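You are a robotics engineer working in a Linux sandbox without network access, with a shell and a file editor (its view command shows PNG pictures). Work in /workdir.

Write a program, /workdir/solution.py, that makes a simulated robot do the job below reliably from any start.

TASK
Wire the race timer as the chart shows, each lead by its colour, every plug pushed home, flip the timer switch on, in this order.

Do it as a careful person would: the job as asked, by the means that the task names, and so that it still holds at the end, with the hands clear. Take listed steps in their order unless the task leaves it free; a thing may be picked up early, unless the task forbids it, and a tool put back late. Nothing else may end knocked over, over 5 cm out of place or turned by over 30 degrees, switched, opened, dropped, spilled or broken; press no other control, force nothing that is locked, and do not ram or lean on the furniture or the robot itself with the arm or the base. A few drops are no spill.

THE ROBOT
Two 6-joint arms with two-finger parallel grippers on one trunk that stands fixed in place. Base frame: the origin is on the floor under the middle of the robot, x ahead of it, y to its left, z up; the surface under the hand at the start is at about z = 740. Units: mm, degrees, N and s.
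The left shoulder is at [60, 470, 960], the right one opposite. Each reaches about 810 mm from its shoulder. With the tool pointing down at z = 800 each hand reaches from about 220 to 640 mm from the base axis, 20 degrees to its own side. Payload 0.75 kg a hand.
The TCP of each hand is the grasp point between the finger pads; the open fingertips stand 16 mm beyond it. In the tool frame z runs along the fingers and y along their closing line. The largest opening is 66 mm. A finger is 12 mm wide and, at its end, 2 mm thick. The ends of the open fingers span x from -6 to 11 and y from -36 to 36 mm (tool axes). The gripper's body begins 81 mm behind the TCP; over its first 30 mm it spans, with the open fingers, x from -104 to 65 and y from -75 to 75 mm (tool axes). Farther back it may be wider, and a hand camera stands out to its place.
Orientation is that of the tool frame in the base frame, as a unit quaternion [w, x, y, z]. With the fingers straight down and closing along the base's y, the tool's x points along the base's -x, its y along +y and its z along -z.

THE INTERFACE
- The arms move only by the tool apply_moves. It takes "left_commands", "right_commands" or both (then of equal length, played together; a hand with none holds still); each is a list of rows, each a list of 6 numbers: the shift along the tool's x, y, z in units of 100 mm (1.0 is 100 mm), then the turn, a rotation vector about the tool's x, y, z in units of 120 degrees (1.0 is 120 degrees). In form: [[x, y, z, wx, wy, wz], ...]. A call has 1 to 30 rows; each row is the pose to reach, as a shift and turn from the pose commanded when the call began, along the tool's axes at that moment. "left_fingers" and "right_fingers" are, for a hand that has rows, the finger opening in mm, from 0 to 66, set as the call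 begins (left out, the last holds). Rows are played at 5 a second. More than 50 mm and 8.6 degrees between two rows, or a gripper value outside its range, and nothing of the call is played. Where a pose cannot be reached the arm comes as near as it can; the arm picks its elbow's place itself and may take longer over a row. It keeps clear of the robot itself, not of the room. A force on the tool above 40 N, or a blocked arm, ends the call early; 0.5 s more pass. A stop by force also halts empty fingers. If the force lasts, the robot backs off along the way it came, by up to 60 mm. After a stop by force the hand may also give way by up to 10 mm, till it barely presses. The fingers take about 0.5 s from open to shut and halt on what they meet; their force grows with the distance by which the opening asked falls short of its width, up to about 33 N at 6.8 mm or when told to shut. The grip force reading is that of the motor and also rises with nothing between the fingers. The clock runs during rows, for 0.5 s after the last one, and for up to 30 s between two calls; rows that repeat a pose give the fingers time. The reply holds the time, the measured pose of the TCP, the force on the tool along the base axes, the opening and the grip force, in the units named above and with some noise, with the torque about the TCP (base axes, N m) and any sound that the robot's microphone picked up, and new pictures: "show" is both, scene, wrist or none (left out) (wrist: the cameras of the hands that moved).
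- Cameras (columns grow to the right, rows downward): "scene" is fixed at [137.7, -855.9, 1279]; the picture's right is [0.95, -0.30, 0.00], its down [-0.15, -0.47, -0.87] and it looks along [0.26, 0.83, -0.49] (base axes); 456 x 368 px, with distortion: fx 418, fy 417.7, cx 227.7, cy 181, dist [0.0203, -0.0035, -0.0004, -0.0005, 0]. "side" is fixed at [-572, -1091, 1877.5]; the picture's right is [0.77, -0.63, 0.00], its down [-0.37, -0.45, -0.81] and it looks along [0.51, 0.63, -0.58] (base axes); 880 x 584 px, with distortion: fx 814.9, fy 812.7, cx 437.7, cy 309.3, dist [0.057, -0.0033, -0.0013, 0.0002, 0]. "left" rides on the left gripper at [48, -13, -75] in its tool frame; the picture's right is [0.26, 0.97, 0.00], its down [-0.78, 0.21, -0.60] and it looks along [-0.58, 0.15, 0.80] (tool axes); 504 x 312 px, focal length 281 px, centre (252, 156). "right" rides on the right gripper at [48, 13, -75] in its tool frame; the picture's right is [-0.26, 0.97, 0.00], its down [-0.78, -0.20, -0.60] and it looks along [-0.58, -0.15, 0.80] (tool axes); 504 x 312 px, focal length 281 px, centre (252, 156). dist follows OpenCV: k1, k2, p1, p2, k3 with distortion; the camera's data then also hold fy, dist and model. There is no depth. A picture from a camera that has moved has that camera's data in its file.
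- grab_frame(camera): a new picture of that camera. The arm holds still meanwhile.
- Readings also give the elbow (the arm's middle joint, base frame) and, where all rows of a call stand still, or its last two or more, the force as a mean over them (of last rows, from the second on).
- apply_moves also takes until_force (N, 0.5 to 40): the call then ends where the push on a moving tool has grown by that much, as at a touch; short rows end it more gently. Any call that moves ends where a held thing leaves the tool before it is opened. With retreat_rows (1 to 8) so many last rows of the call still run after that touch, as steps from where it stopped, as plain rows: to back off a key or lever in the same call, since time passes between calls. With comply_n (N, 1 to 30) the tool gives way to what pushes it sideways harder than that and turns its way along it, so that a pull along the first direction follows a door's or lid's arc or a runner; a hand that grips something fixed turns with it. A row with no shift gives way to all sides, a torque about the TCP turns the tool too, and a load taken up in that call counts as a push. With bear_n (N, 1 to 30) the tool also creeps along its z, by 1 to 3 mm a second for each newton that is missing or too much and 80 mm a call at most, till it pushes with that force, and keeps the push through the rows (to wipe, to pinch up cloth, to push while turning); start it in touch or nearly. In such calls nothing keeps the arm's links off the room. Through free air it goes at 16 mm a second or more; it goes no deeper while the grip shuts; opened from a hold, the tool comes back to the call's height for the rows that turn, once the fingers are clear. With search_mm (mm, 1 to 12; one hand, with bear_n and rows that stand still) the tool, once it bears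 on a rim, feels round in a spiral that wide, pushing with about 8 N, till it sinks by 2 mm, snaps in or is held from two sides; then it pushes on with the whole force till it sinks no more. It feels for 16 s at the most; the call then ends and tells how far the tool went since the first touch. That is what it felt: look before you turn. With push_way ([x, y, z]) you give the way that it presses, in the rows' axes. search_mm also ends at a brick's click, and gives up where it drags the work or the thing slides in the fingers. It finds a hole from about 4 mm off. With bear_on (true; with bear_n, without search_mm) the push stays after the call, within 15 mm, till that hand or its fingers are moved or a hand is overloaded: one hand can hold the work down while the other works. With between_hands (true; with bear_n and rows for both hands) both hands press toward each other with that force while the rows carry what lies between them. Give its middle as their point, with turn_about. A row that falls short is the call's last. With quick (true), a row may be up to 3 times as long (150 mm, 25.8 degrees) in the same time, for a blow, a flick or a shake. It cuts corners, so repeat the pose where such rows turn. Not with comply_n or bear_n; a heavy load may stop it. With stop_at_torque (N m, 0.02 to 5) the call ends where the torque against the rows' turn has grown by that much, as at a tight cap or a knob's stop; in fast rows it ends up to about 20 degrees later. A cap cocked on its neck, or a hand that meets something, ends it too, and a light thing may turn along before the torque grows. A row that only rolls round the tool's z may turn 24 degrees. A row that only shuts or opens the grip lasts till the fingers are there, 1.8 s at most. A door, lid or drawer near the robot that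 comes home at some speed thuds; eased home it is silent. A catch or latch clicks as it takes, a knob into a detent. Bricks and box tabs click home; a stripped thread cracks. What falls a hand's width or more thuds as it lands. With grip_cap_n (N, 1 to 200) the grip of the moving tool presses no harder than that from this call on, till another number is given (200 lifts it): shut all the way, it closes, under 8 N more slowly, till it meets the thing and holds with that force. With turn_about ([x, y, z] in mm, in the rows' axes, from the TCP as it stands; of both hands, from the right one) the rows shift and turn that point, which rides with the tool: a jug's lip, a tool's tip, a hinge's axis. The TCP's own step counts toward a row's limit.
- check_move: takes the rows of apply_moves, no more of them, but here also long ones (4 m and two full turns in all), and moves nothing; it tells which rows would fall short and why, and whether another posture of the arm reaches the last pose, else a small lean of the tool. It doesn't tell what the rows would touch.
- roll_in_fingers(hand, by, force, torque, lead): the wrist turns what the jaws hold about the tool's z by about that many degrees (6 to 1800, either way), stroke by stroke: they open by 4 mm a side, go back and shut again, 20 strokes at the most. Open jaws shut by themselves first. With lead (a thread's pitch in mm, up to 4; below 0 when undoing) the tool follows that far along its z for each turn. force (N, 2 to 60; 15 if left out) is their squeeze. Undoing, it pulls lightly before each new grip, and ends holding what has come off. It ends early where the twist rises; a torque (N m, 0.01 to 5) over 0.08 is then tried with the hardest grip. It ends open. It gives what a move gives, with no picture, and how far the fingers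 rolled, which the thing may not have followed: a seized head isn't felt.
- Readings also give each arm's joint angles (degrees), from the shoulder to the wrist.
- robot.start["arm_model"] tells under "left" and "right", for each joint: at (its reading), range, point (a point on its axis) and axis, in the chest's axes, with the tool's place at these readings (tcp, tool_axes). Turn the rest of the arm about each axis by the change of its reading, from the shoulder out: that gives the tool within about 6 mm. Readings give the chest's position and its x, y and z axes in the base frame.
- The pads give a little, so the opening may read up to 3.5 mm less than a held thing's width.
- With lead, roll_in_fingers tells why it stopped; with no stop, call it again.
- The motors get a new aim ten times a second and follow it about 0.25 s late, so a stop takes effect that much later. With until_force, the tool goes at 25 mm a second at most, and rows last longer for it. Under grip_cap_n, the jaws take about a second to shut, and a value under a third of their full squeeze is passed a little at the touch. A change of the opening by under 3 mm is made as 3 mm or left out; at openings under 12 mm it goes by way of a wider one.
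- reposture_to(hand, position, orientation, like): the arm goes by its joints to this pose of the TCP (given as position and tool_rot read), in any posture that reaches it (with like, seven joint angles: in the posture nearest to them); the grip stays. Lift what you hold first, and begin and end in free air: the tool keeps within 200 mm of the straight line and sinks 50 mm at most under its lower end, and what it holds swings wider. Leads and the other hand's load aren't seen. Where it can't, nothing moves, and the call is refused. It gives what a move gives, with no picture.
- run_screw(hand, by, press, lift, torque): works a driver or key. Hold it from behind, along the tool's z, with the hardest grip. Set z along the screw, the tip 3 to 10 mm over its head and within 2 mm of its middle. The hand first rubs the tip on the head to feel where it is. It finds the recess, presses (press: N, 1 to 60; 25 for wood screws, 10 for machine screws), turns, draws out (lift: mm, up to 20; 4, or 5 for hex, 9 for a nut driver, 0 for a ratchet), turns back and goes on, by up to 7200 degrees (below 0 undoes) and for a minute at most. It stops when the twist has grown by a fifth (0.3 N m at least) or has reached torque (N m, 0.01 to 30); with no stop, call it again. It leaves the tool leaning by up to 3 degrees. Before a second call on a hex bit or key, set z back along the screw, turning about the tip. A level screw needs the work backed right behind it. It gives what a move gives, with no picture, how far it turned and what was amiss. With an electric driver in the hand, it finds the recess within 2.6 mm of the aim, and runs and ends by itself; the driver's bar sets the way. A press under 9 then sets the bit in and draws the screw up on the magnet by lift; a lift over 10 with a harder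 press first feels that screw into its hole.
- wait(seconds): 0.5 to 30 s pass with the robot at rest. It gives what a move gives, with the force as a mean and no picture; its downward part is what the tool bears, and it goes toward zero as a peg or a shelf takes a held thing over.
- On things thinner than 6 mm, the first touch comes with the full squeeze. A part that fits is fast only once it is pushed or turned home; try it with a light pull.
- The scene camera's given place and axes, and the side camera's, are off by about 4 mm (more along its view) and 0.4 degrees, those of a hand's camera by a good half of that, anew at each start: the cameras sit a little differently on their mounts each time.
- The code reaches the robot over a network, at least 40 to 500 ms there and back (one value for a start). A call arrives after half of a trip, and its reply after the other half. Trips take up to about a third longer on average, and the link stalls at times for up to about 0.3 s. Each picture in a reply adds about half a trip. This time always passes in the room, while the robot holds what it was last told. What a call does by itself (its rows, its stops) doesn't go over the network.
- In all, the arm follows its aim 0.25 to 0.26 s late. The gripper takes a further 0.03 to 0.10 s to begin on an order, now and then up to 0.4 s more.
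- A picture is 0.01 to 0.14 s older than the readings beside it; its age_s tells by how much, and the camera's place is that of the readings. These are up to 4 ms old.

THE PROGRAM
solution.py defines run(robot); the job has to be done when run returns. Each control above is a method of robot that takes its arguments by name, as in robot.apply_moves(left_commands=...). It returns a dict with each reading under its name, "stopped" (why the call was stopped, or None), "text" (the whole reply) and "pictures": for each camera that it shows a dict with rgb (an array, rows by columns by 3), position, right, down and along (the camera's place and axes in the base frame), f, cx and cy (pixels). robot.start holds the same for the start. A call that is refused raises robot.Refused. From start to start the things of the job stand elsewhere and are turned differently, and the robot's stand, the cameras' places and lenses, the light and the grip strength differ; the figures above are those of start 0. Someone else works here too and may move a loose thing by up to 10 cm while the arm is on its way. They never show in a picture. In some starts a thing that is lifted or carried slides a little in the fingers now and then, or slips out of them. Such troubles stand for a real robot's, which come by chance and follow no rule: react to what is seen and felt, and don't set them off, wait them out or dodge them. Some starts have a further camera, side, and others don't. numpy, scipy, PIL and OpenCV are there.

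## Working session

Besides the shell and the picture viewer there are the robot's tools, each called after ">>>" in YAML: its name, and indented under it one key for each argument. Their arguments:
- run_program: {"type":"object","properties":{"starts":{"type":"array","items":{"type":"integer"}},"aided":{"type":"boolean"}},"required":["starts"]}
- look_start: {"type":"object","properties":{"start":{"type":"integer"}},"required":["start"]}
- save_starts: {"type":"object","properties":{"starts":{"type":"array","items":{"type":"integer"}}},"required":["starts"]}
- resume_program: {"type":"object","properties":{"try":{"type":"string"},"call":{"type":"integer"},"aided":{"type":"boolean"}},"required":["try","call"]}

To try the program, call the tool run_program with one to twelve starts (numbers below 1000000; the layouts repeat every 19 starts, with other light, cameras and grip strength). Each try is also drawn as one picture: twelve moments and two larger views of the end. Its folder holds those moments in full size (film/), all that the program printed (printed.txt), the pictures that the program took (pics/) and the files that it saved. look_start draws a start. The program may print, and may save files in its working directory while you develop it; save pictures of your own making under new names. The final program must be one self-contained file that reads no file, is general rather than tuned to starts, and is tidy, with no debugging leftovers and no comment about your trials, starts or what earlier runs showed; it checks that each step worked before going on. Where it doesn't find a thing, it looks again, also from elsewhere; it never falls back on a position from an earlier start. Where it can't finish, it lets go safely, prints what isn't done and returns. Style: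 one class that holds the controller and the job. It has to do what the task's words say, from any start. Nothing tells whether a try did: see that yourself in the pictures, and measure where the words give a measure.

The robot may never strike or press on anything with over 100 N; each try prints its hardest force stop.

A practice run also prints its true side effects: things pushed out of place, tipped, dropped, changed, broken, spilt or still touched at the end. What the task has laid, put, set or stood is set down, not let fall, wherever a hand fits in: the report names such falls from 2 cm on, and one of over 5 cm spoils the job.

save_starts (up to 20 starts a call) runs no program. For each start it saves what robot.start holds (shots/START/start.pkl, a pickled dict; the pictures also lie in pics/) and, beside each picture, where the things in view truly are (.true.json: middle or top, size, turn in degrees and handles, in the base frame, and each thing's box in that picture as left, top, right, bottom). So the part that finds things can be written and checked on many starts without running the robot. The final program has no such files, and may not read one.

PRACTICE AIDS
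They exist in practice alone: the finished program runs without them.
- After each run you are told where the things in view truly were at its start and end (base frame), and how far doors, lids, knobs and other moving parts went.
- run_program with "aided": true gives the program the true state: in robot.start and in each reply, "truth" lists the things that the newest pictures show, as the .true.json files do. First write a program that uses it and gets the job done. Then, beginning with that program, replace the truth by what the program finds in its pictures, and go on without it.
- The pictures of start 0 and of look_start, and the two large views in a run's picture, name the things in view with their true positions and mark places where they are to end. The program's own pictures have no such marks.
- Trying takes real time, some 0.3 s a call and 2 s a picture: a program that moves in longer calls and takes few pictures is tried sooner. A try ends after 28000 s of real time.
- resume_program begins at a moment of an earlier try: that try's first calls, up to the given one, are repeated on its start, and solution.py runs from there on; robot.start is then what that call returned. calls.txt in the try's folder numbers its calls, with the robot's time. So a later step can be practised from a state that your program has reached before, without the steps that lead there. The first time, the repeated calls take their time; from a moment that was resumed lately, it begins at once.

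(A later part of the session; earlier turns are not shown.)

```bash
cd /workdir; cat parts/e_ctl.py
```

```text
# ---------------------------------------------------------------- the controller and the job

# What is unknown about an arm, with its spread: joint offsets, sag under load, play,
# a fixed offset at the tool, and a remainder that holds only near the present posture.
ARM_SPREADS = np.r_[[1.0, 1.0, 1.0, 2.5, 2.5, 3.0], [0.0, 0.1, 0.25, 1.0, 1.0, 0.0],
                    [0.0, 0.2, 0.2, 0.4, 0.4, 0.0], [2.0, 2.0, 2.0, 0.5, 0.5, 0.5],
                    [1.5, 1.5, 1.5, 0.3, 0.3, 0.3]]
BASE_SPREADS = np.array([25.0, 25.0, 3.0, 3.0])
ARM_SLOTS = {"left": slice(4, 34), "right": slice(34, 64)}
# The shares of a run-up's length that are still to go, row by row.
RUN_UP = (1, 1, 0.8, 0.6, 0.45, 0.3, 0.2, 0.1, 0.04, 0, 0)
# How far each joint moves in a run-up at the least, so that its friction is overcome.
LEAST_RUN = np.array([1.6, 1.5, 2.0, 1.5, 1.5, 0.0])
UP, INWARD = np.array([0.0, 0.0, 1.0]), np.array([1.0, 0.0, 0.0])
# From where the left hand looks at the boxes, as x, y, z, heading and tilt; the right does so in mirror image.
BEARING_STATIONS = ((-130, 40, 150, -10, 20), (-110, 100, 130, -50, 20), (-110, 230, 130, 0, 30),
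                    (-130, 180, 140, 35, 20), (-170, 80, 140, -10, 20), (-150, 10, 120, -15, 25),
                    (-160, 150, 150, -30, 15), (-140, 250, 130, -20, 25))
# From where it looks down at the table, as y.
TABLE_STATIONS = (470, 350, 230, 110, 0)
# Places at which it looks for a plug that is not where it should be.
SEARCH_PLACES = np.array(list(itertools.product((-100, -215), range(-480, 481, 160))), float)
# The tilts and sideways leans of the fingers on a plug, and the height of a plug's middle while it is carried.
TILTS, LEANS = np.array([8, 14, 20, 28, 36]), np.array([0, -10, 10])
HOLDS = np.array([hold_pose(tilt) for tilt in TILTS])
CARRY_HEIGHT = 45.0
# The order of the leads: each is drawn in over the loops of those before it, and has to wait outside them.
ORDER = ("blue", "red", "grey", "yellow", "black")
# The quality from which a sighting of a plug is trusted.
SURE = 0.8
# How far out a plug may be measured to stand and still count as home.
HOME = 2.5
MOST_MOVES, MOST_FAILURES = 32, 12
# The forces of a push in N, and the turns through which the plug is rocked under each of them.
PUSH_FORCES = (10, 14, 18, 21, 24)
ROCKING = 2.5 * np.array([(0, math.sin(phase), math.cos(phase)) for phase in np.arange(9) * np.pi / 4] + [(0, 0, 0)] * 2)


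class RaceTimerJob:
    """Keeps track of where the hands truly are, moves them, and does the job."""

    def __init__(self, robot):
        self.robot = robot
        self.reply = robot.start
        self.shoulders = {hand: np.add(robot.start["arm_model"][hand]["point"][1], self.reply["chest position"])
                          for hand in HANDS}
        self.base = np.eye(4)
        self.errors = np.zeros(64)
        self.covariance = np.diag(np.r_[BASE_SPREADS, ARM_SPREADS, ARM_SPREADS] ** 2) + 1e-8 * np.eye(64)
        self.given_mounts = {hand: inverse(self.reading(hand)) @ make_view(self.reply["pictures"][hand])["pose"]
                             for hand in HANDS}
        self.mounts = dict(self.given_mounts)
        self.aims = {hand: self.reading(hand) for hand in HANDS}
        self.runs = {}
        self.hand = "left"
        self.filled = set()
        self.gaps = dict.fromkeys(SOCKETS, np.inf)
        self.loose = []
        self.cords = {}
        self.ends = {}
        self.searched = set()
        self.failures = []
        self.tipping = 1.0
        self.switched = False
        self.held = None
        self.grip = np.eye(4)

    # ------------------------------------------------------------ where the hands are

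    def reading(self, hand):
        w, x, y, z = self.reply[hand + "_tool_rot"]
        return pose(self.reply[hand + "_position"], Rotation.from_quat([x, y, z, w]).as_matrix())

    def angles(self, hand, reading=None):
        return backward(self.shoulders[hand], self.reading(hand) if reading is None else reading)

    def opening(self, hand):
        return self.reply[hand + "_gripper_width"]

    def base_pose(self):
        return heading_pose(self.errors[:3], self.errors[3]) @ self.base

    def in_base(self, vector):
        return self.base_pose()[:3, :3].T @ vector

    def true_tool(self, hand, reading):
        """Where the tool truly is for a reading, and how that depends on the estimated errors."""
        offsets, sag, play, at_tool, remainder = self.errors[ARM_SLOTS[hand]].reshape(5, 6)
        angles = self.angles(hand, reading)
        loads = joint_loads(*forward(self.shoulders[hand], angles))
        leaning = np.tanh(loads / 0.03)
        bent, points, axes = forward(self.shoulders[hand], angles + offsets + sag * loads + play * leaning)
        base = self.base_pose()
        tool = nudge(base @ bent @ nudge(np.eye(4), at_tool), remainder)
        joints = lever(axes @ base[:3, :3].T, tool[:3, 3] - place(base, points))
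        jacobian = np.zeros((6, 64))
        jacobian[:3, :3] = np.eye(3)
        jacobian[:, 3:4] = lever([UP], [tool[:3, 3] - self.errors[:3]])
        jacobian[:, ARM_SLOTS[hand]] = np.hstack([joints, joints * loads, joints * leaning,
                                                  np.kron(np.eye(2), tool[:3, :3]), np.eye(6)])
        return tool, jacobian

    def tool(self, hand):
        return self.true_tool(hand, self.reading(hand))[0]

    def rough_angles(self, hand, target):
        """About the joint readings at which the tool truly is at target."""
        offsets, sag, play = self.errors[ARM_SLOTS[hand]].reshape(5, 6)[:3]
        angles = self.angles(hand, inverse(self.base_pose()) @ target)
        loads = joint_loads(*forward(self.shoulders[hand], angles))
        return angles - offsets - sag * loads - play * np.tanh(loads / 0.03)

    def solve(self, hand, target):
        """The reading at which the tool truly is at target."""
        goal = target
        for _ in range(3):
            reading = forward(self.shoulders[hand], self.rough_angles(hand, goal))[0]
            miss = offset(self.true_tool(hand, reading)[0], target)
            goal = nudge(goal, miss)
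        return reading

    def learn(self, jacobian, step, information):
        """Take in a measured step from the expected pose, with the information it carries."""
        spread = self.covariance @ jacobian.T
        gain = spread @ np.linalg.solve(information @ jacobian @ spread + np.eye(len(step)), information)
        self.errors = self.errors + gain @ step
        self.covariance = self.covariance - gain @ spread.T
        self.covariance = (self.covariance + self.covariance.T) / 2

    def take(self, hand, reply):
        """Make a reply the present state; what was learnt of a posture fades as the arm leaves it."""
        before = self.angles(hand)
        self.reply = reply
        kept = np.exp(-(0.3 + np.linalg.norm(self.angles(hand) - before)) / 150.0)
        slots = np.arange(ARM_SLOTS[hand].stop - 6, ARM_SLOTS[hand].stop)
        self.errors[slots] *= kept
        self.covariance[slots] *= kept
        self.covariance[:, slots] *= kept
        self.covariance[slots, slots] += (1 - kept ** 2) * ARM_SPREADS[-6:] ** 2

    # ------------------------------------------------------------ looking

    def view(self, hand, margin=10):
        """A picture from a hand at rest, posed where that hand is believed to be."""
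        view = make_view(self.robot.grab_frame(camera=hand)["pictures"][hand])
        view["hand"], view["reading"] = hand, view["pose"] @ inverse(self.given_mounts[hand])
        shift = (inverse(self.given_mounts[hand]) @ self.mounts[hand])[:3, 3]
        view["hidden"] = finger_mask(hand, self.opening(hand), view["hidden"].shape, margin, shift)
        self.pose_view(view)
        return view

    def pose_view(self, view):
        """Set a view's pose by the present estimate; gives its dependence on the errors."""
        tool, jacobian = self.true_tool(view["hand"], view["reading"])
        view["tool"], view["pose"] = tool, tool @ self.mounts[view["hand"]]
        jacobian[:3] += np.radians(np.cross(jacobian[3:].T, view["pose"][:3, 3] - tool[:3, 3]).T)
        return jacobian

    def take_bearings(self, view, guesses=None, least_holes=0):
        """Correct the estimate by the boxes in a view. Gives the sockets seen, or None if nothing fits."""
        jacobian = self.pose_view(view)
        noise = np.diag([0.15, 0.15, 0.15, 0.05, 0.05, 0.05]) ** 2
        covariance = jacobian @ self.covariance @ jacobian.T + noise
        reaches = (7, 5, 3, 2, 2) if guesses else (5, 3, 2, 2)
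        empty = [name for name in SOCKETS if name not in self.filled]
        fits = [fit_boxes(view, guess, covariance, reaches, empty) for guess in guesses or [np.zeros(6)]]
        step, gained, fitting, sought, holes = max(fits, key=lambda fit: fit[2] / max(1, fit[3]) + 0.06 * len(fit[4]))
        view["fit"] = (step, fitting, sought, holes)
        least_fitting = 0.6 * sought if guesses else 0.3 * sought if holes else max(25, 0.5 * sought)
        if len(holes) < least_holes or fitting < least_fitting:
            return None
        gained = gained + 1e-6 * np.eye(6)
        measured = step + np.linalg.solve(gained, np.linalg.solve(covariance, step))
        self.learn(jacobian, measured, np.linalg.inv(np.linalg.inv(gained) + noise))
        self.pose_view(view)
        return holes

    # ------------------------------------------------------------ moving

    def play(self, hand, aims, fingers=None):
        """Play aims (commanded poses in the base frame) as rows. Gives whether all were played."""
        rows = [self.aims[hand]]
        for aim in aims:
            step = offset(rows[-1], aim)
            count = 1 + int(max(np.linalg.norm(step[:3]) / 45.0, np.linalg.norm(step[3:]) / 8.0))
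            rows += [nudge(rows[-1], step * (index + 1) / count) for index in range(count)]
        for first in range(1, len(rows), 30):
            steps = [offset(np.eye(4), inverse(self.aims[hand]) @ row) for row in rows[first:first + 30]]
            order = {hand + "_commands": (np.array(steps) / (100, 100, 100, 120, 120, 120)).tolist()}
            if fingers is not None:
                order[hand + "_fingers"] = float(fingers)
            self.take(hand, self.robot.apply_moves(**order))
            self.aims[hand] = self.reading(hand) if self.reply["stopped"] else rows[first:first + 30][-1]
            if self.reply["stopped"]:
                return False
        return True

    def line(self, hand, start, end, pace):
        """Aims that take the tool along a straight line while the wrist's joints turn evenly."""
        first, last = self.angles(hand, start), self.angles(hand, end)
        count = 1 + int(max(np.linalg.norm(end[:3, 3] - start[:3, 3]) / pace, np.abs(last - first).max() / 7.0))
        aims = []
        for share in np.arange(1, count) / count:
            axes = forward(self.shoulders[hand], first + share * (last - first))[0][:3, :3]
            angles = self.angles(hand, pose(start[:3, 3] + share * (end[:3, 3] - start[:3, 3]), axes))
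            angles[1:3] = np.clip(angles[1:3], JOINT_RANGES[1:3, 0] + 2, JOINT_RANGES[1:3, 1] - 2)
            aims.append(forward(self.shoulders[hand], angles)[0])
        return aims + [end]

    def follow(self, hand, readings, fingers=None):
        """Take the tool through readings, leading each joint by what its friction makes it trail."""
        shoulder, before, aims = self.shoulders[hand], self.angles(hand), []
        lag = self.angles(hand, self.aims[hand]) - before
        for angles in [self.angles(hand, reading) for reading in readings]:
            lag = np.clip(lag + 1.5 * (angles - before), *lag_band(shoulder, angles))
            aims.append(forward(shoulder, angles + lag)[0])
            before = angles
        if not self.play(hand, aims + aims[-1:], fingers):
            raise RuntimeError("the %s arm was stopped on its way" % hand)

    def shift(self, hand, step, pace=12.0):
        """Move the tool straight by a step."""
        end = shifted(self.reading(hand), *self.in_base(step))
        self.follow(hand, self.line(hand, self.reading(hand), end, pace))

    def neutral_aim(self, hand, reading):
        """The aim for a reading when friction pulls neither way."""
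        angles = self.angles(hand, reading)
        return forward(self.shoulders[hand], angles + np.mean(lag_band(self.shoulders[hand], angles), 0))[0]

    def relax(self, hand):
        """Stay, but stop pressing on anything."""
        self.play(hand, [self.neutral_aim(hand, self.reading(hand))] * 2)

    def set_fingers(self, hand, opening):
        return self.play(hand, [self.aims[hand]] * 3, opening)

    def plugged_blocks(self):
        return [socket_place(name) + np.array([(-38, -9, -8), (0, 9, 8)]) for name in self.filled]

    def clearance(self, tool, opening):
        return np.minimum(hand_clearance(list(OBSTACLES) + self.plugged_blocks(), tool, opening),
                          hand_clearance(BASE_PLATE, inverse(self.base_pose()) @ tool, opening))

    def travel(self, hand, stops, height, pace=35.0, fingers=None):
        """Take the tool through true poses, between them at no less than a height and clear of the boxes."""
        opening = max(self.opening(hand), fingers or 0)
        stops = [self.tool(hand)] + list(stops)
        room = min(12.0, min(self.clearance(stop, opening) for stop in stops) - 3.0)
        for level in height + np.arange(0, 200, 20):
            raised = [shifted(stop, z=max(0, level - stop[2, 3])) for stop in stops]
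            path = [self.reading(hand)]
            for stop in raised[bool(stops[0][2, 3] > level - 8):] + stops[-1:] * bool(stops[-1][2, 3] < level):
                path += self.line(hand, path[-1], self.solve(hand, stop), pace)
            if all(self.clearance(self.true_tool(hand, reading)[0], opening) > room for reading in path[2:]):
                break
        self.follow(hand, path[1:], fingers)

    def run_up(self, hand, target, way, length, fingers=None, free=True):
        """Come to a true pose along a way on which the joints' friction lags alike each time.

        A run-up through free air measures that lag; the next ones along the same way allow for it.
        """
        shoulder, back = self.shoulders[hand], self.in_base(-length * way)
        signs, lag = self.runs.get((hand, tuple(way)), (None, np.zeros(6)))
        goal = self.angles(hand, self.solve(hand, target)) + lag
        aim = forward(shoulder, goal)[0]
        path = np.array([self.angles(hand, shifted(aim, *(back * share))) for share in RUN_UP])
        if free:
            signs = np.where(path[0] - goal < -0.05, -1, 1)
        path += np.outer(ramp(np.array(RUN_UP), 0.3, 1), signs * np.maximum(0, LEAST_RUN - signs * (path[0] - goal)))
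        aims = [forward(shoulder, angles)[0] for angles in path]
        if not self.play(hand, self.line(hand, self.aims[hand], aims[0], 15.0) + aims, fingers):
            raise RuntimeError("the %s arm was stopped near its goal" % hand)
        if free:
            self.runs[hand, tuple(way)] = signs, np.clip(goal - self.angles(hand), -3, 3)

    def holding_aim(self, hand, way):
        """The aim that keeps the tool where it is, with the lag of a run-up."""
        return forward(self.shoulders[hand], self.angles(hand) + self.runs[hand, tuple(way)][1])[0]

    def loaded(self, hand, aim, point, force):
        """The aim at which the soft joints leave the tool where it is while a point of it pushes with a force."""
        angles = self.angles(hand, aim)
        tool, points, axes = forward(self.shoulders[hand], angles)
        torques = np.cross(axes, place(tool, point) - points) @ self.in_base(force) / 1000.0
        return forward(self.shoulders[hand], angles + torques / JOINT_STIFFNESS)[0]

    def rest_pose(self, hand):
        return self.base_pose() @ tool_pose((290, 400 * SIDE[hand], TABLE_HEIGHT + 230), 0, 10)

    def park(self, hand):
        if np.linalg.norm(offset(self.tool(hand), self.rest_pose(hand))[:3]) > 40:
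            self.travel(hand, [self.rest_pose(hand)], 130)

    def use(self, hand):
        """Let a hand have the table to itself."""
        if hand != self.hand:
            self.park(self.hand)
        self.hand = hand

    def calibrate(self):
        """Find the boxes, the cameras' true mounts, and how far each arm is from its readings."""
        views = {name: make_view(picture) for name, picture in self.reply["pictures"].items()}
        for hand in HANDS:
            views[hand].update(hidden=finger_mask(hand, 66, views[hand]["hidden"].shape, 8), worth=0.4)
        self.base = inverse(guess_boxes(list(views.values()), TABLE_HEIGHT)[0])
        for hand in HANDS:
            self.park(hand)
            tips = self.view(hand)
            tips.update(pose=self.given_mounts[hand], hidden=tips["hidden"] & False,
                        even=np.maximum(tips["even"], views[hand]["even"]))
            self.mounts[hand] = shifted(self.given_mounts[hand], *fit_mount(tips))
        for hand in HANDS:
            self.use(hand)
            self.find_boxes(hand)
            self.survey(hand)

    def find_boxes(self, hand):
        """Look at the boxes from one side and another until four views agree."""
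        unbiased, fitted, missed = (self.errors.copy(), self.covariance.copy()), 0, 0
        for x, y, z, heading, tilt in 3 * BEARING_STATIONS:
            self.travel(hand, [tool_pose((x, SIDE[hand] * y, z), SIDE[hand] * heading, tilt)], 120)
            view = self.view(hand)
            guesses = search_boxes(view, 5, 2) if fitted else search_boxes(view, 14, 4)
            found = self.take_bearings(view, guesses, 1 if fitted else 2) is not None
            fitted, missed = fitted + found, missed + (fitted > 0 and not found)
            if fitted == 4:
                return
            if missed > 2 * fitted:
                (self.errors, self.covariance), fitted, missed = map(np.copy, unbiased), 0, 0
        if fitted < 2:
            raise RuntimeError("the %s hand's camera did not find the boxes" % hand)
```

```bash
cd /workdir; cat parts/f_plan.py
```

```text
    # ------------------------------------------------------------ looking for plugs

    def look(self, hand):
        """Note the loose plugs that a hand's camera shows. Gives the view and these plugs."""
        view = self.view(hand, 12)
        self.take_bearings(view)
        table = table_map(view, box_bounds() + self.plugged_blocks())
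        plugs = find_plugs(view, table) if table else []
        known = list(plugs)
        for old in self.loose:
            again = [plug for plug in plugs if plug["colour"] == old["colour"] and unmoved(plug["pose"], old["pose"])]
            if again or not table or not wholly_seen(table, old["pose"]):
                known.append(old)
            elif old["quality"] >= SURE:
                self.searched.discard(old["colour"])
        self.loose = []
        for plug in sorted(known, key=lambda plug: -plug["quality"]):
            if not any(same_plug(plug, other) for other in self.loose):
                self.loose.append(plug)
        return view, plugs

    def look_down(self, hand, x, y, height):
        self.use(hand)
        self.travel(hand, [tool_pose((x - 70, y, height), 0, -20)], 140, fingers=66)
        self.look(hand)

    def survey(self, hand):
        for y in TABLE_STATIONS:
            self.look_down(hand, -120, SIDE[hand] * y, 205)

    def forget(self, colour):
        self.loose = [plug for plug in self.loose if plug["colour"] != colour]
        self.searched.discard(colour)

    def failures_at(self, plug):
        return [move for move in self.failures if move["plug"]["colour"] == plug["colour"] and same_plug(move["plug"], plug)]

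    def join_ends(self, colour):
        """Settle which sightings are a lead's ends, and how its cord lies. An end that is not seen has no quality."""
        fixed = [{"colour": colour, "pose": home_pose(name), "quality": 2.0, "socket": name}
                 for name in self.filled if SOCKETS[name][1] == colour]
        sightings = fixed + [plug for plug in self.loose if plug["colour"] == colour
                             and plug["quality"] > 0.5 + 0.13 * min(2, len(self.failures_at(plug)))]
        if not sightings:
            self.ends.pop(colour, None)
            return
        first = spot_of(sightings[0]["pose"])
        guess = np.r_[first[:2] - LENGTHS[colour] * toward(first[2]), first[2] + 180]
        if colour in self.cords:
            near, far = sorted(end_spots(self.cords[colour]), key=lambda spot: np.linalg.norm((spot - first)[:2]))
            guess = far if np.linalg.norm((near - first)[:2]) < 60 else guess
        unseen = {"colour": colour, "pose": spot_pose(guess), "quality": 0}
        options = [(sightings[0]["quality"] + (0 if fixed else 0.5), (sightings[0], unseen))]
        for pair in itertools.combinations(sightings, 2):
            one, other = (spot_of(end["pose"]) for end in pair)
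            if np.linalg.norm((one - other)[:2]) < LENGTHS[colour] + 30:
                bends = winding(lay_cord(one, other, LENGTHS[colour]))
                options.append((pair[0]["quality"] + pair[1]["quality"] - bends / 800, pair))
        self.ends[colour] = max(options, key=lambda option: option[0])[1]
        self.cords[colour] = lay_cord(*(spot_of(end["pose"]) for end in self.ends[colour]), LENGTHS[colour])

    def doubtful_places(self, colour):
        """Where to look for a lead's plugs: where they are thought to be, and round about if one is not seen."""
        if colour not in self.ends:
            return list(self.cords[colour][[0, -1]] if colour in self.cords else []) + list(SEARCH_PLACES)
        ends = self.ends[colour]
        places = [end["pose"][:2, 3] for end in ends if end["quality"] < SURE]
        if ends[1]["quality"] == 0:
            within = np.linalg.norm(SEARCH_PLACES - ends[0]["pose"][:2, 3], axis=1) < LENGTHS[colour] + 80
            places += sorted(SEARCH_PLACES[within], key=lambda spot: np.linalg.norm(spot - places[-1]))[:7]
        return places

    def find(self, colour):
        """Look until a lead's plugs are seen well, or no place is left to look at."""
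        looked = []
        self.join_ends(colour)
        while colour not in self.searched and len(looked) < 16:
            places = [spot for spot in self.doubtful_places(colour) if all(np.linalg.norm(spot - done) > 40 for done in looked)]
            if not places:
                break
            looked.append(places[0])
            x, y = np.clip(places[0] + (30, 0), (-200, -520), (-95, 520))
            middle = place(inverse(self.base_pose()), (x, y, 0))[1]
            self.look_down(self.hand if SIDE[self.hand] * middle > -30 else HANDS[int(middle < 0)], x, y, 165)
            self.join_ends(colour)
        self.searched.add(colour)

    # ------------------------------------------------------------ planning

    def empty_sockets(self, colour):
        """The empty sockets of a lead, from left to right."""
        return [name for name in SOCKETS if SOCKETS[name][1] == colour and name not in self.filled]

    def waiting(self):
        return [colour for colour in ORDER if self.empty_sockets(colour)]

    def sooner(self, colour):
        return [other for other in self.waiting() if ORDER.index(other) < ORDER.index(colour)]

    def plugged(self, apart_from):
        return [colour for colour in ORDER if len(self.empty_sockets(colour)) < 2 and colour != apart_from]

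    def strain(self, hand, tools, opening):
        """How awkward poses of the tool are: zero if at ease, above 100 if out of the question."""
        room = joint_room(self.angles(hand, inverse(self.base_pose()) @ tools) - self.errors[ARM_SLOTS[hand]][:6])
        clearance = self.clearance(tools, opening)
        return excess(-room, -25, 10) + excess(-clearance, -12, 4) + 100 * ((room < 5) | (clearance < 2))

    def pushes(self, hand, socket):
        """For each tilt, the cost of pushing a plug into a socket with a hand."""
        plug = plug_at(SOCKETS[socket][1], socket_place(socket) + 5 * INWARD)
        return self.strain(hand, plug @ HOLDS, 13) + ((TILTS - 20) / 14) ** 2

    def takes(self, spots, sockets):
        """For each socket, the cost of taking plugs at spots and pushing them in, if need be with a second grip."""
        grips = np.array([self.strain(hand, spot_pose(spots)[:, None] @ HOLDS[::2], 30) for hand in HANDS])
        uses = [np.array([self.pushes(hand, socket)[::2] for hand in HANDS]) for socket in sockets]
        return [np.minimum((grips + np.minimum(use[:, None], 7)).min((0, 2)), 14) for use in uses]

    def clutter(self, colour, points):
        """The cost of what is in the fingers' way at places for a plug of a lead, and of setbacks there."""
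        cost = np.zeros(points.shape[:-1])
        for other, cord in self.cords.items():
            cost += 2.0 * (other != colour) * ramp(distance_from(cord, points), 35, 10)
        for other in self.plugged(colour):
            cost += 7 * ramp(loop_depth(other, points), -55, -10)
        for failed in self.failures:
            if failed["plug"]["colour"] == colour:
                cost += 2 * (np.linalg.norm(points - failed["plug"]["pose"][:2, 3], axis=-1) < 40)
        return cost

    def work_left(self, colour, cords):
        """A guess at the cost of wiring a lead that lies so. It is led by the plug that heads for its socket."""
        sockets, ends, costs = self.empty_sockets(colour), end_spots(cords), []
        if len(sockets) == 1:
            return self.takes(ends[:, 0], sockets)[0] + self.clutter(colour, cords[:, 0])
        for end, other in ((ends[:, 0], ends[:, 1]), (ends[:, 1], ends[:, 0])):
            on_left = end[:, 1] > other[:, 1]
            ahead = np.where(on_left, SOCKETS[sockets[0]][0] - end[:, 1], end[:, 1] - SOCKETS[sockets[1]][0])
            costs.append(np.where(on_left, *self.takes(end, sockets)) + self.clutter(colour, end[:, :2])
                         + excess(-ahead, 30, 50) + abs(ahead) / 200)
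        depths = intrusion(colour, cords, self.sooner(colour) + self.plugged(colour))
        return (np.min(costs, 0) * (0.4 if self.sooner(colour) else 1.0)
                + 8 * ramp(depths.max(1), -25, 5) + 8 * ramp(depths, -20, 20).mean(1))

    def sweep_cost(self, colour, shapes, allowed_winding):
        """The cost of what a lead does on its way: bending, being shoved, nearing the edge, catching other leads."""
        held, far = shapes[:, :, 0], shapes[:, :, -1]
        steps = np.diff(far, axis=1, prepend=far[:, :1])
        strides = np.linalg.norm(steps, axis=2)
        shoved = np.maximum(0, (steps * toward(end_spots(shapes)[..., 1, 2])).sum(2)).sum(1)
        cost = excess(winding(shapes).max(1), allowed_winding, 45) + excess(shoved, 5, 10)
        cost += np.linalg.norm(np.diff(held, axis=1), axis=2).sum(1) / 500
        cost += excess(-edge_room(far).min(1), max(-50, -edge_room(far[0, 0])), 15)
        cost += excess(-edge_room(shapes).min((1, 2)), max(-20, -edge_room(shapes[0, 0]).min()), 15)
        for other, cord in self.cords.items():
            if other != colour:
                cost += np.minimum((strides * ramp(distance_from(cord, far), 22, 10)).sum(1) / 40, 2.5)
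        for other in self.plugged(colour):
            cost += np.minimum((strides * ramp(loop_depth(other, far), -25, 0)).sum(1) / 8, 12)
            cost += 6 * (ramp(abs(loop_depth(other, held)), 32, 15) * (held[..., 0] > -LOOP_ALOFT[other])).max(1)
        return cost

    def rest_cost(self, colour, cords):
        """The cost of leaving a lead lying so: near the edge, or across other leads and their plugs."""
        cost = excess(-edge_room(cords), -105, 28).mean(1)
        points = np.concatenate([cords, (cords[:, 1:] + cords[:, :-1]) / 2], 1)
        for other in self.waiting():
            if other != colour and other in self.cords:
                cost += 1.5 * ramp(distance_from(self.cords[other], points).min(1), 25, 8)
                for end in self.cords[other][[0, -1]]:
                    cost += 2 * ramp(np.linalg.norm(points - end, axis=2).min(1), 35, 15)
        return cost

    def plugging_ways(self, colour, cord, socket):
        """Paths into a socket for the plug at a cord's start, the shapes that the cord takes, and their costs."""
        others = [name for name in self.empty_sockets(colour) if name != socket]
        paths = plugging_paths(end_spots(cord)[0], cord[-1], socket)
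        shapes = drag(cord, paths, not others)
        cost, far = self.sweep_cost(colour, shapes, 110 if others else 220), end_spots(shapes[:, -1])[:, 1]
        for other in others:
            crossed = (far[:, 1] - SOCKETS[socket][0]) * (SOCKETS[other][0] - SOCKETS[socket][0]) < 0
            cost += 8 * crossed + self.takes(far, [other])[0] + self.clutter(colour, far[:, :2])
            cost += self.rest_cost(colour, shapes[:, -1]) + excess(-edge_room(far), -100, 35) + excess(far[:, 0], -70, 25)
        return paths[:, :-1], shapes, cost

    def shifting_ways(self, colour, cord):
        """Paths to other places for the plug at a cord's start, the shapes that the cord takes, and their costs."""
        anchored, paths = len(self.empty_sockets(colour)) == 1, shifting_paths(end_spots(cord)[0], cord[-1])
        shapes = drag(cord, paths, anchored)
        cords = shapes[:, -1]
        cost = 4 + self.sweep_cost(colour, shapes, 220 if anchored else 100) + self.rest_cost(colour, cords)
        cost += self.clutter(colour, cords[:, 0]) + excess(winding(cords), 120 if anchored else 25, 40)
        return paths, shapes, cost + (0 if anchored else self.clutter(colour, cords[:, -1]) / 2)

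    def carrying_cost(self, colour, hand, holds, paths):
        """The strain of carrying a plug along paths, in each of the holds; an anchored cord must stay slack."""
        cost = self.strain(hand, spot_pose(paths[:, 2:], CARRY_HEIGHT)[:, :, None] @ holds, 26).max(1)
        for socket in self.filled:
            if SOCKETS[socket][1] == colour:
                reach = np.linalg.norm(paths[..., :2] - socket_place(socket)[:2], axis=2)
                cost += excess(reach.max(1), max(reach[0, 0], LENGTHS[colour] - 45), 8)[:, None]
        return cost

    def gripping_cost(self, hand, plug):
        """For each tilt, the cost of taking a plug where it lies, and the best lean for that."""
        holds = np.array([[hold_pose(tilt, lean) for lean in LEANS] for tilt in TILTS])
        costs = self.strain(hand, lying(plug["pose"]) @ holds, 30) + 0.12 * abs(LEANS)
        cost = costs.min(1) + self.clutter(plug["colour"], plug["pose"][:2, 3]) + min(plug["crowding"], 3) / 2
        for failed in self.failures_at(plug):
            cost += (failed["hand"] == hand) * (0.5 + (TILTS == failed["tilt"]))
        return cost + 3 * ramp(plug["quality"], SURE, 0.6), LEANS[costs.argmin(1)]

    def moves(self, colour, sockets):
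        """The best moves with either plug of a lead: into one of the sockets, or to a place that leaves less to do."""
        unseen = min(end["quality"] for end in self.ends[colour]) == 0
        for plug, cord in zip(self.ends[colour], (self.cords[colour], self.cords[colour][::-1])):
            if plug["quality"] == 0 or "socket" in plug:
                continue
            for socket in [None] + sockets:
                if socket:
                    paths, shapes, cost = self.plugging_ways(colour, cord, socket)
                    cost += 12 * unseen
                else:
                    paths, shapes, cost = self.shifting_ways(colour, cord)
                    left = self.work_left(colour, np.vstack([shapes[:, -1], [cord]]))
                    revealing = np.linalg.norm(shapes[:, -1, -1] - cord[-1], axis=1) > 70
                    cost += left[:-1] + 100 * ~(revealing if unseen else left[:-1] < left[-1] - 1)
                handy = np.argsort(cost)[:400]
                for hand in HANDS:
                    grips, leans = self.gripping_cost(hand, plug)
                    costs = cost[handy, None] + grips + self.carrying_cost(colour, hand, HOLDS, paths[handy])
                    costs += self.pushes(hand, socket) if socket else abs(TILTS - 15) / 20
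                    way, tilt = np.unravel_index(costs.argmin(), costs.shape)
                    if costs.min() < 100:
                        yield {"cost": costs.min(), "plug": plug, "hand": hand, "tilt": TILTS[tilt], "lean": leans[tilt],
                               "socket": socket, "path": paths[handy[way]], "shapes": shapes[handy[way]]}

    def next_move(self):
        """Clear away any lead that a loop would cover; when there is none, go on with the next lead."""
        found = [colour for colour in self.waiting() if colour in self.ends]
        moves = [move for colour in found if len(self.empty_sockets(colour)) == 2
                 and intrusion(colour, self.cords[colour], self.sooner(colour)).max() > 0
                 for move in self.moves(colour, [])]
        for colour in found:
            moves = moves or list(self.moves(colour, self.empty_sockets(colour)))
        return min(moves, key=lambda move: move["cost"], default=None)
```

```bash
cd /workdir; cat parts/g_job.py
```

```text
    # ------------------------------------------------------------ taking and putting down

    def correct_grip(self, tool, plug):
        """Note how a plug sits in the fingers; these centre it and set its heading."""
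        step = offset(np.eye(4), inverse(tool @ self.grip) @ plug)
        self.grip = self.grip @ nudge(np.eye(4), step * (1, 0, 1, 0, 1, 0))

    def measure_grip(self, view):
        """Find how the plug sits in the fingers. Gives whether it was seen there."""
        bare = dict(view, hidden=np.zeros_like(view["hidden"]))
        plug, fitting = measure_plug(bare, self.held, view["tool"] @ self.grip, HELD_SPREADS)
        view["held"] = (plug, fitting)
        if fitting > 0.45:
            self.correct_grip(view["tool"], plug)
        return fitting > 0.45

    def locate(self, hand, plug):
        """Look at a plug from close by, and give its pose."""
        stations = [lying(plug["pose"]) @ tool_pose((-back, 0, 85), 0, tilt)
                    for back, tilt in ((27, 0), (45, 10), (10, -10), (65, 20), (-10, -20))]
        self.travel(hand, [min(stations, key=lambda tool: round(self.strain(hand, tool, 66) / 3))], 100, fingers=66)
        view, plugs = self.look(hand)
        near = [seen["pose"] for seen in plugs if same_plug(seen, plug) and seen["colour"] == plug["colour"]
                and abs(wrap(heading_of(seen["pose"]) - heading_of(plug["pose"]))) < 40]
        found, fitting = measure_plug(view, plug["colour"], lying((near + [plug["pose"]])[0]), CLOSE_SPREADS)
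        view["held"] = (found, fitting)
        if not near and fitting < 0.8:
            raise RuntimeError("the %s plug is not where it was seen" % plug["colour"])
        return lying(found)

    def pick(self, move):
        """Take a plug off the table by the sides of its body."""
        hand, colour, hold = move["hand"], move["plug"]["colour"], hold_pose(move["tilt"], move["lean"])
        width = PLUGS[colour][0]
        self.use(hand)
        plug = self.locate(hand, move["plug"])
        self.run_up(hand, shifted(plug @ hold, z=20), -UP, 40, fingers=width + 16)
        view = self.view(hand, 3)
        closer, fitting = measure_plug(view, colour, plug, CLOSE_SPREADS)
        view["held"] = (closer, fitting)
        if fitting < 0.45:
            raise RuntimeError("the %s plug is not under the fingers" % colour)
        plug, gap = lying(closer), 16 if move["plug"]["crowding"] < 0.5 else 11
        self.run_up(hand, shifted(plug @ hold, z=-3), -UP, 40, fingers=width + gap, free=False)
        self.relax(hand)
        rise = (self.tool(hand) - plug @ hold)[2, 3]
        if rise > 7:
            raise RuntimeError("the fingers came down on something at the %s plug" % colour)
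        self.grip = inverse(hold_pose(move["tilt"]))
        self.correct_grip(self.tool(hand), shifted(plug, z=min(0, rise)))
        self.rise = rise
        if not self.set_fingers(hand, 0) or abs(self.opening(hand) - width) > 3:
            self.set_fingers(hand, 0)
        if width > BODY_HEIGHT and abs(self.opening(hand) - (BODY_HEIGHT - 1.2)) < 1.5:
            self.tip_over(hand, colour)
            raise RuntimeError("the %s plug stood on its narrow side" % colour)
        if abs(self.opening(hand) - (width - 1.2)) > 1.8:
            raise RuntimeError("the fingers shut to %.1f mm on the %s plug" % (self.opening(hand), colour))
        self.held = colour
        self.shift(hand, (CARRY_HEIGHT - BODY_HEIGHT / 2) * UP)
        if not self.measure_grip(self.view(hand)):
            raise RuntimeError("the %s plug does not sit well in the fingers" % colour)

    def sits_well(self, socket):
        """Whether the fingers hold enough of the plug, and leave room for it to go home."""
        x, _, z = place(inverse(self.grip), (TIP_REAR, 0, TIP_DEPTH))
        return x > -12 and z < -1 and hand_clearance(OBSTACLES, home_pose(socket) @ inverse(self.grip), 13) > 1

    def tip_over(self, hand, colour):
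        """Lay a plug that is held by its wide sides down on one of these: on the other one the next time."""
        start, options = way_out(spot_of(self.held_plug(hand))), []
        for x, swing, roll in itertools.product((start[0], -150), (0, -30, 30), (-42, 42)):
            plug = heading_pose((x, start[1], 13), start[2] + swing, 0, roll)
            cost = self.strain(hand, plug @ inverse(self.grip), 22) + self.clutter(colour, plug[:2, 3])
            options.append((cost + abs(swing) / 40 + abs(x - start[0]) / 60 + 4 * (roll * self.tipping > 0), roll, plug))
        _, self.tipping, plug = min(options, key=lambda option: option[0])
        self.shift(hand, 25 * UP)
        self.carry(hand, [shifted(plug, z=22)])
        self.run_up(hand, plug @ inverse(self.grip), -UP, 22, free=False)
        self.relax(hand)
        self.set_fingers(hand, BODY_HEIGHT + 8)
        self.shift(hand, -35 * np.sign(self.tipping) * lying(plug)[:3, 1] + 6 * UP, 8)
        self.shift(hand, 60 * UP, 15)

    def carry(self, hand, plugs):
        """Take the held plug through poses."""
        tools = [plug @ inverse(self.grip) for plug in plugs]
        self.travel(hand, tools, min(tool[2, 3] for tool in tools), 22)

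    def held_plug(self, hand):
        return self.tool(hand) @ self.grip

    def draw(self, hand, path, shapes):
        """Draw a lead along a path by its held plug. It, and any lead that it brushes, has to be looked at again."""
        self.cords[self.held] = shapes[-1]
        for colour, cord in self.cords.items():
            if min(distance_from(cord, shapes[0]).min(), distance_from(cord, shapes[:, LINKS // 2:]).min()) < 18:
                self.forget(colour)
        self.carry(hand, spot_pose(np.vstack([way_out(spot_of(self.held_plug(hand))), path[2:]]), CARRY_HEIGHT))

    def put_down(self, hand, spot):
        self.run_up(hand, shifted(spot_pose(spot) @ inverse(self.grip), z=-2), -UP, 35, free=False)
        self.relax(hand)
        colour, self.held = self.held, None
        self.set_fingers(hand, PLUGS[colour][0] + 13)
        self.shift(hand, 60 * UP, 15)

    def lay_aside(self, hand):
        """Lay the held plug down at the handiest place that the present grip allows."""
        colour, spot = self.held, spot_of(self.held_plug(hand))
        far = max(end_spots(self.cords[colour]), key=lambda end: np.linalg.norm((end - spot)[:2]))
        paths, shapes, cost = self.shifting_ways(colour, lay_cord(spot, far, LENGTHS[colour]))
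        cost += self.work_left(colour, shapes[:, -1]) + self.carrying_cost(colour, hand, inverse(self.grip)[None], paths)[:, 0]
        self.draw(hand, paths[cost.argmin()], shapes[cost.argmin()])
        self.put_down(hand, paths[cost.argmin(), -1])

    # ------------------------------------------------------------ plugging in

    def tip(self, hand):
        return place(self.held_plug(hand), tip_of(self.held))

    def bring_tip(self, hand, tip, free):
        self.run_up(hand, plug_at(self.held, tip) @ inverse(self.grip), INWARD, 22, free=free)

    def sight_socket(self, hand, socket):
        """Measure the held plug and its socket in one picture. Gives whether each of them was seen."""
        view = self.view(hand, 1)
        return self.measure_grip(view), socket in (self.take_bearings(view) or ())

    def line_up(self, hand, socket):
        """Bring the plug to rest a little way before its socket."""
        before, misses = socket_place(socket) - 16 * INWARD, 0
        for _ in range(4):
            self.bring_tip(hand, before, True)
            plug_seen, socket_seen = self.sight_socket(hand, socket)
            misses = 0 if plug_seen else misses + 1
            if misses == 2 or self.opening(hand) < 8 or not self.sits_well(socket):
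                raise RuntimeError("the %s plug has slipped in the fingers" % self.held)
            if plug_seen and socket_seen and np.linalg.norm(self.tip(hand) - before) < 4:
                return

    def feel_face(self, hand, socket):
        """Touch the box below the socket, as one camera does not tell well how far off it is.

        Gives where the tip is believed to be when it is truly at the socket's mouth.
        """
        hole = socket_place(socket)
        for depth in (6, 12):
            self.bring_tip(hand, hole + (depth, 0, -5 - HOLES[self.held][1]), False)
            felt, sight = self.tip(hand)[0], hole - (self.tool(hand) @ self.mounts[hand])[:3, 3]
            if felt < depth - 2.5:
                self.felt = felt
                self.shift(hand, -12 * INWARD)
                return hole + felt * sight / sight[0]
        raise RuntimeError("the plug did not touch the box below the %s socket" % socket)

    def push(self, hand, mouth):
        """Push the plug on with a growing force. Gives whether its pin went in, and whether it snapped home.

        The joints' friction takes up much of a steady push, so the plug is rocked about its tip meanwhile.
        """
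        point, lift = place(self.grip, tip_of(self.held)), 0.0
        self.pushed = []
        for force in PUSH_FORCES:
            plug = plug_at(self.held, mouth + (self.tip(hand)[0] - mouth[0]) * INWARD)
            level = self.neutral_aim(hand, self.solve(hand, plug @ inverse(self.grip)))
            pivot = pose(place(level, point))
            rocked = [pivot @ pose(axes=turn(self.in_base(vector))) @ inverse(pivot) @ level for vector in ROCKING]
            moved = self.play(hand, [self.loaded(hand, aim, point, (force, 0, lift)) for aim in rocked])
            snapped, entered = "snap" in self.reply["text"], self.tip(hand)[0] > mouth[0] + 3.2
            sunk = mouth[2] - self.held_plug(hand)[2, 3]
            self.pushed.append((force, self.tip(hand)[0] - mouth[0], snapped, sunk, self.reply[hand + "_force"]))
            if snapped or not moved or abs(sunk) > 5 or (force > PUSH_FORCES[0] and not entered):
                break
            lift += sunk
        self.relax(hand)
        return entered, snapped

    def release_at(self, hand, socket):
        colour, self.held = self.held, None
        self.set_fingers(hand, PLUGS[colour][0] + 12)
        self.shift(hand, (-15, 0, 45))
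        self.filled.add(socket)

    def back_off(self, hand):
        """Draw the plug back from its socket, unless that holds it fast. Gives whether it came."""
        start = self.tip(hand)[0]
        self.shift(hand, -14 * INWARD, 6)
        if self.tip(hand)[0] > start - 5:
            self.relax(hand)
            return False
        self.shift(hand, -14 * INWARD)
        return True

    def insert(self, hand, socket):
        """Put the held plug into its socket and push it home."""
        colour, shifts = self.held, [(0, 0), (0, -1.8), (0, 1.8), (1.8, 0), (-1.8, 0)]
        self.line_up(hand, socket)
        mouth, jams = self.feel_face(hand, socket), 0
        while shifts and jams < 2:
            self.line_up(hand, socket)
            aimed = mouth + (0, shifts[0][0], shifts[0][1] - 0.4)
            self.bring_tip(hand, aimed + (3, 0.6 * SIDE[hand], 0), False)
            point, aim = place(self.grip, tip_of(colour)), self.holding_aim(hand, INWARD)
            self.play(hand, [self.loaded(hand, aim, point, force * INWARD) for force in (3, 6, 8, 8)])
            entered, snapped = self.push(hand, aimed)
            if snapped or not self.back_off(hand):
                self.release_at(hand, socket)
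                if snapped:
                    self.gaps[socket] = 0.0
                else:
                    self.secure(socket)
                return
            jams, shifts = jams + entered, shifts[not entered:]
        raise RuntimeError("the %s plug did not go home in the %s socket" % (colour, socket))

    def advance(self, move):
        """Make one move with a lead."""
        hand, socket = move["hand"], move["socket"]
        self.pick(move)
        if socket and not self.sits_well(socket):
            raise RuntimeError("the %s plug sits too far forward or back in the fingers" % self.held)
        self.draw(hand, move["path"], move["shapes"])
        if socket:
            self.insert(hand, socket)
        else:
            self.put_down(hand, move["path"][-1])

    def let_go(self):
        """After a setback, lay down what is held and bring the hand up."""
        hand, stopped = self.hand, self.reply["stopped"]
        with contextlib.suppress(RuntimeError, self.robot.Refused):
            self.relax(hand)
            if self.held and self.opening(hand) > 8 and not stopped:
                self.lay_aside(hand)
        with contextlib.suppress(RuntimeError, self.robot.Refused):
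            if self.held and self.opening(hand) > 8:
                self.put_down(hand, way_out(spot_of(self.held_plug(hand))))
        self.held = None
        with contextlib.suppress(RuntimeError, self.robot.Refused):
            self.relax(hand)
            self.set_fingers(hand, np.clip(self.opening(hand), 28, 66))
            self.shift(hand, max(0, 90 - self.tool(hand)[2, 3]) * UP, 15)

    def attempt(self, step, *details):
        """Take a step of the job. Gives whether it went without a setback."""
        try:
            step(*details)
        except (RuntimeError, self.robot.Refused) as setback:
            print("Setback:", setback)
            self.let_go()
            return False
        return True

    def wire(self):
        """Make moves until every socket is filled, or nothing is left to try."""
        for _ in range(MOST_MOVES):
            if not self.waiting() or len(self.failures) >= MOST_FAILURES:
                return
            for colour in self.waiting():
                self.attempt(self.find, colour)
            move = self.next_move()
            if move is None:
                self.searched.clear()
                return
            if not self.attempt(self.advance, move):
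                self.failures.append(move)
            self.forget(move["plug"]["colour"])

    # ------------------------------------------------------------ checking, and the switch

    def easiest_push(self, socket):
        """The hand and the tilt that suit a socket best."""
        return min((cost + 2 * (hand != self.hand), hand, tilt) for hand in HANDS
                   for tilt, cost in zip(TILTS, self.pushes(hand, socket)))[1:]

    def standing_out(self, socket):
        """How far the plug of a socket is from home: infinite if the socket is empty, None if that is not seen."""
        colour, (hand, tilt) = SOCKETS[socket][1], self.easiest_push(socket)
        home = home_pose(socket)
        self.use(hand)
        for back, rise in ((25, 50), (10, 60), (45, 45)):
            self.travel(hand, [shifted(home @ hold_pose(min(tilt, 20)), x=-back, z=rise)], 95, fingers=50)
            view = self.view(hand, 3)
            self.take_bearings(view)
            plug, fitting = measure_plug(view, colour, shifted(home, x=-2), SEATED_SPREADS)
            view["held"] = (plug, fitting)
            if fitting > 0.55:
                return home[0, 3] - plug[0, 3]
            if find_hole(view, view["pose"], socket, 2) is not None:
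                return np.inf
        return None

    def reseat(self, socket, gap):
        """Take hold of a plug that stands out of its socket, and push it home."""
        colour, (hand, tilt) = SOCKETS[socket][1], self.easiest_push(socket)
        tool = plug_at(colour, socket_place(socket) + (PLUGS[colour][1] - gap) * INWARD) @ hold_pose(tilt)
        self.run_up(hand, shifted(tool, z=25), -UP, 30, fingers=PLUGS[colour][0] + 13)
        self.run_up(hand, tool, -UP, 30, free=False)
        self.set_fingers(hand, 0)
        self.held, self.grip = colour, inverse(hold_pose(tilt))
        self.push(hand, self.tip(hand) * (0, 1, 1))
        self.release_at(hand, socket)

    def secure(self, socket):
        """Look at a socket's plug and push it home if it stands out; if it is gone, the socket is empty again."""
        gap = self.standing_out(socket)
        for _ in range(2):
            if gap is not None and HOME < gap < np.inf:
                self.reseat(socket, gap)
                gap = self.standing_out(socket)
        if gap is not None:
            self.gaps[socket] = gap
        if gap == np.inf:
            self.filled.remove(socket)
            self.forget(SOCKETS[socket][1])

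    def inspect(self):
        for socket in sorted(self.filled, key=lambda name: -SIDE[self.hand] * SOCKETS[name][0]):
            self.attempt(self.secure, socket)

    def unwired(self):
        return [name for name in SOCKETS if self.gaps[name] > HOME]

    def look_at_switch(self, hand):
        for x, y, z, tilt in ((-60, 0, 125, 25), (-40, 15, 140, 30), (-90, -15, 130, 20)):
            self.travel(hand, [tool_pose((x, SWITCH_ON + y, z), 0, tilt)], 120, fingers=66)
            view = self.view(hand, 3)
            knob = find_knob(view) if self.take_bearings(view) is not None else None
            if knob is not None:
                return knob
        raise RuntimeError("the switch is not in sight")

    def switch_on(self):
        """Set the open fingers down round the switch's knob and slide it over with one of them."""
        options = []
        for hand, heading, tilt in itertools.product(HANDS, (0, 10, 20), (20, 28, 36, 44, 52)):
            tool = tool_pose((0, 0, 0), -SIDE[hand] * heading, tilt)
            tool[:3, 3] = (SWITCH_X - 2, SWITCH_ON, SWITCH_HEIGHT) - place(tool, (TIP_REAR, 0, TIP_DEPTH))
            options.append((self.strain(hand, shifted(tool, y=15, z=25), 32) + heading / 15 + tilt / 30, hand, tool))
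        _, hand, tool = min(options, key=lambda option: option[0])
        self.use(hand)
        knob = self.look_at_switch(hand)
        for most in (8, 12, 16, 16):
            if knob < SWITCH_ON + 2:
                break
            self.travel(hand, [shifted(tool, y=knob - SWITCH_ON, z=45)], 125)
            self.run_up(hand, shifted(tool, y=knob - SWITCH_ON, z=25), -UP, 25, fingers=32)
            self.run_up(hand, shifted(tool, y=knob - SWITCH_ON), -UP, 25, free=False)
            self.shift(hand, (0, SWITCH_ON - knob - 10, 0), 5)
            aim = self.aims[hand]
            for force in range(2, most + 1, 2):
                self.play(hand, [self.loaded(hand, aim, (0, 0, 10), (0, -force, 0))] * 2)
                if self.tool(hand)[1, 3] < tool[1, 3] - 17:
                    break
            self.relax(hand)
            self.shift(hand, (0, 7, 0))
            self.shift(hand, 45 * UP)
            knob = self.look_at_switch(hand)
        self.switched = knob < SWITCH_ON + 2

    def do_job(self):
        if self.attempt(self.calibrate):
            for _ in range(3):
                self.wire()
                self.inspect()
                if not self.unwired():
                    break
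        for _ in range(3):
            if not self.unwired() and not self.switched:
                self.attempt(self.switch_on)
        self.attempt(self.park, self.hand)
        undone = ["plug home in the %s socket" % name for name in self.unwired()]
        undone += [] if self.switched else ["switch on"]
        print("Not done: " + ", ".join(undone) if undone else "All leads are plugged in and the timer is on.")
```

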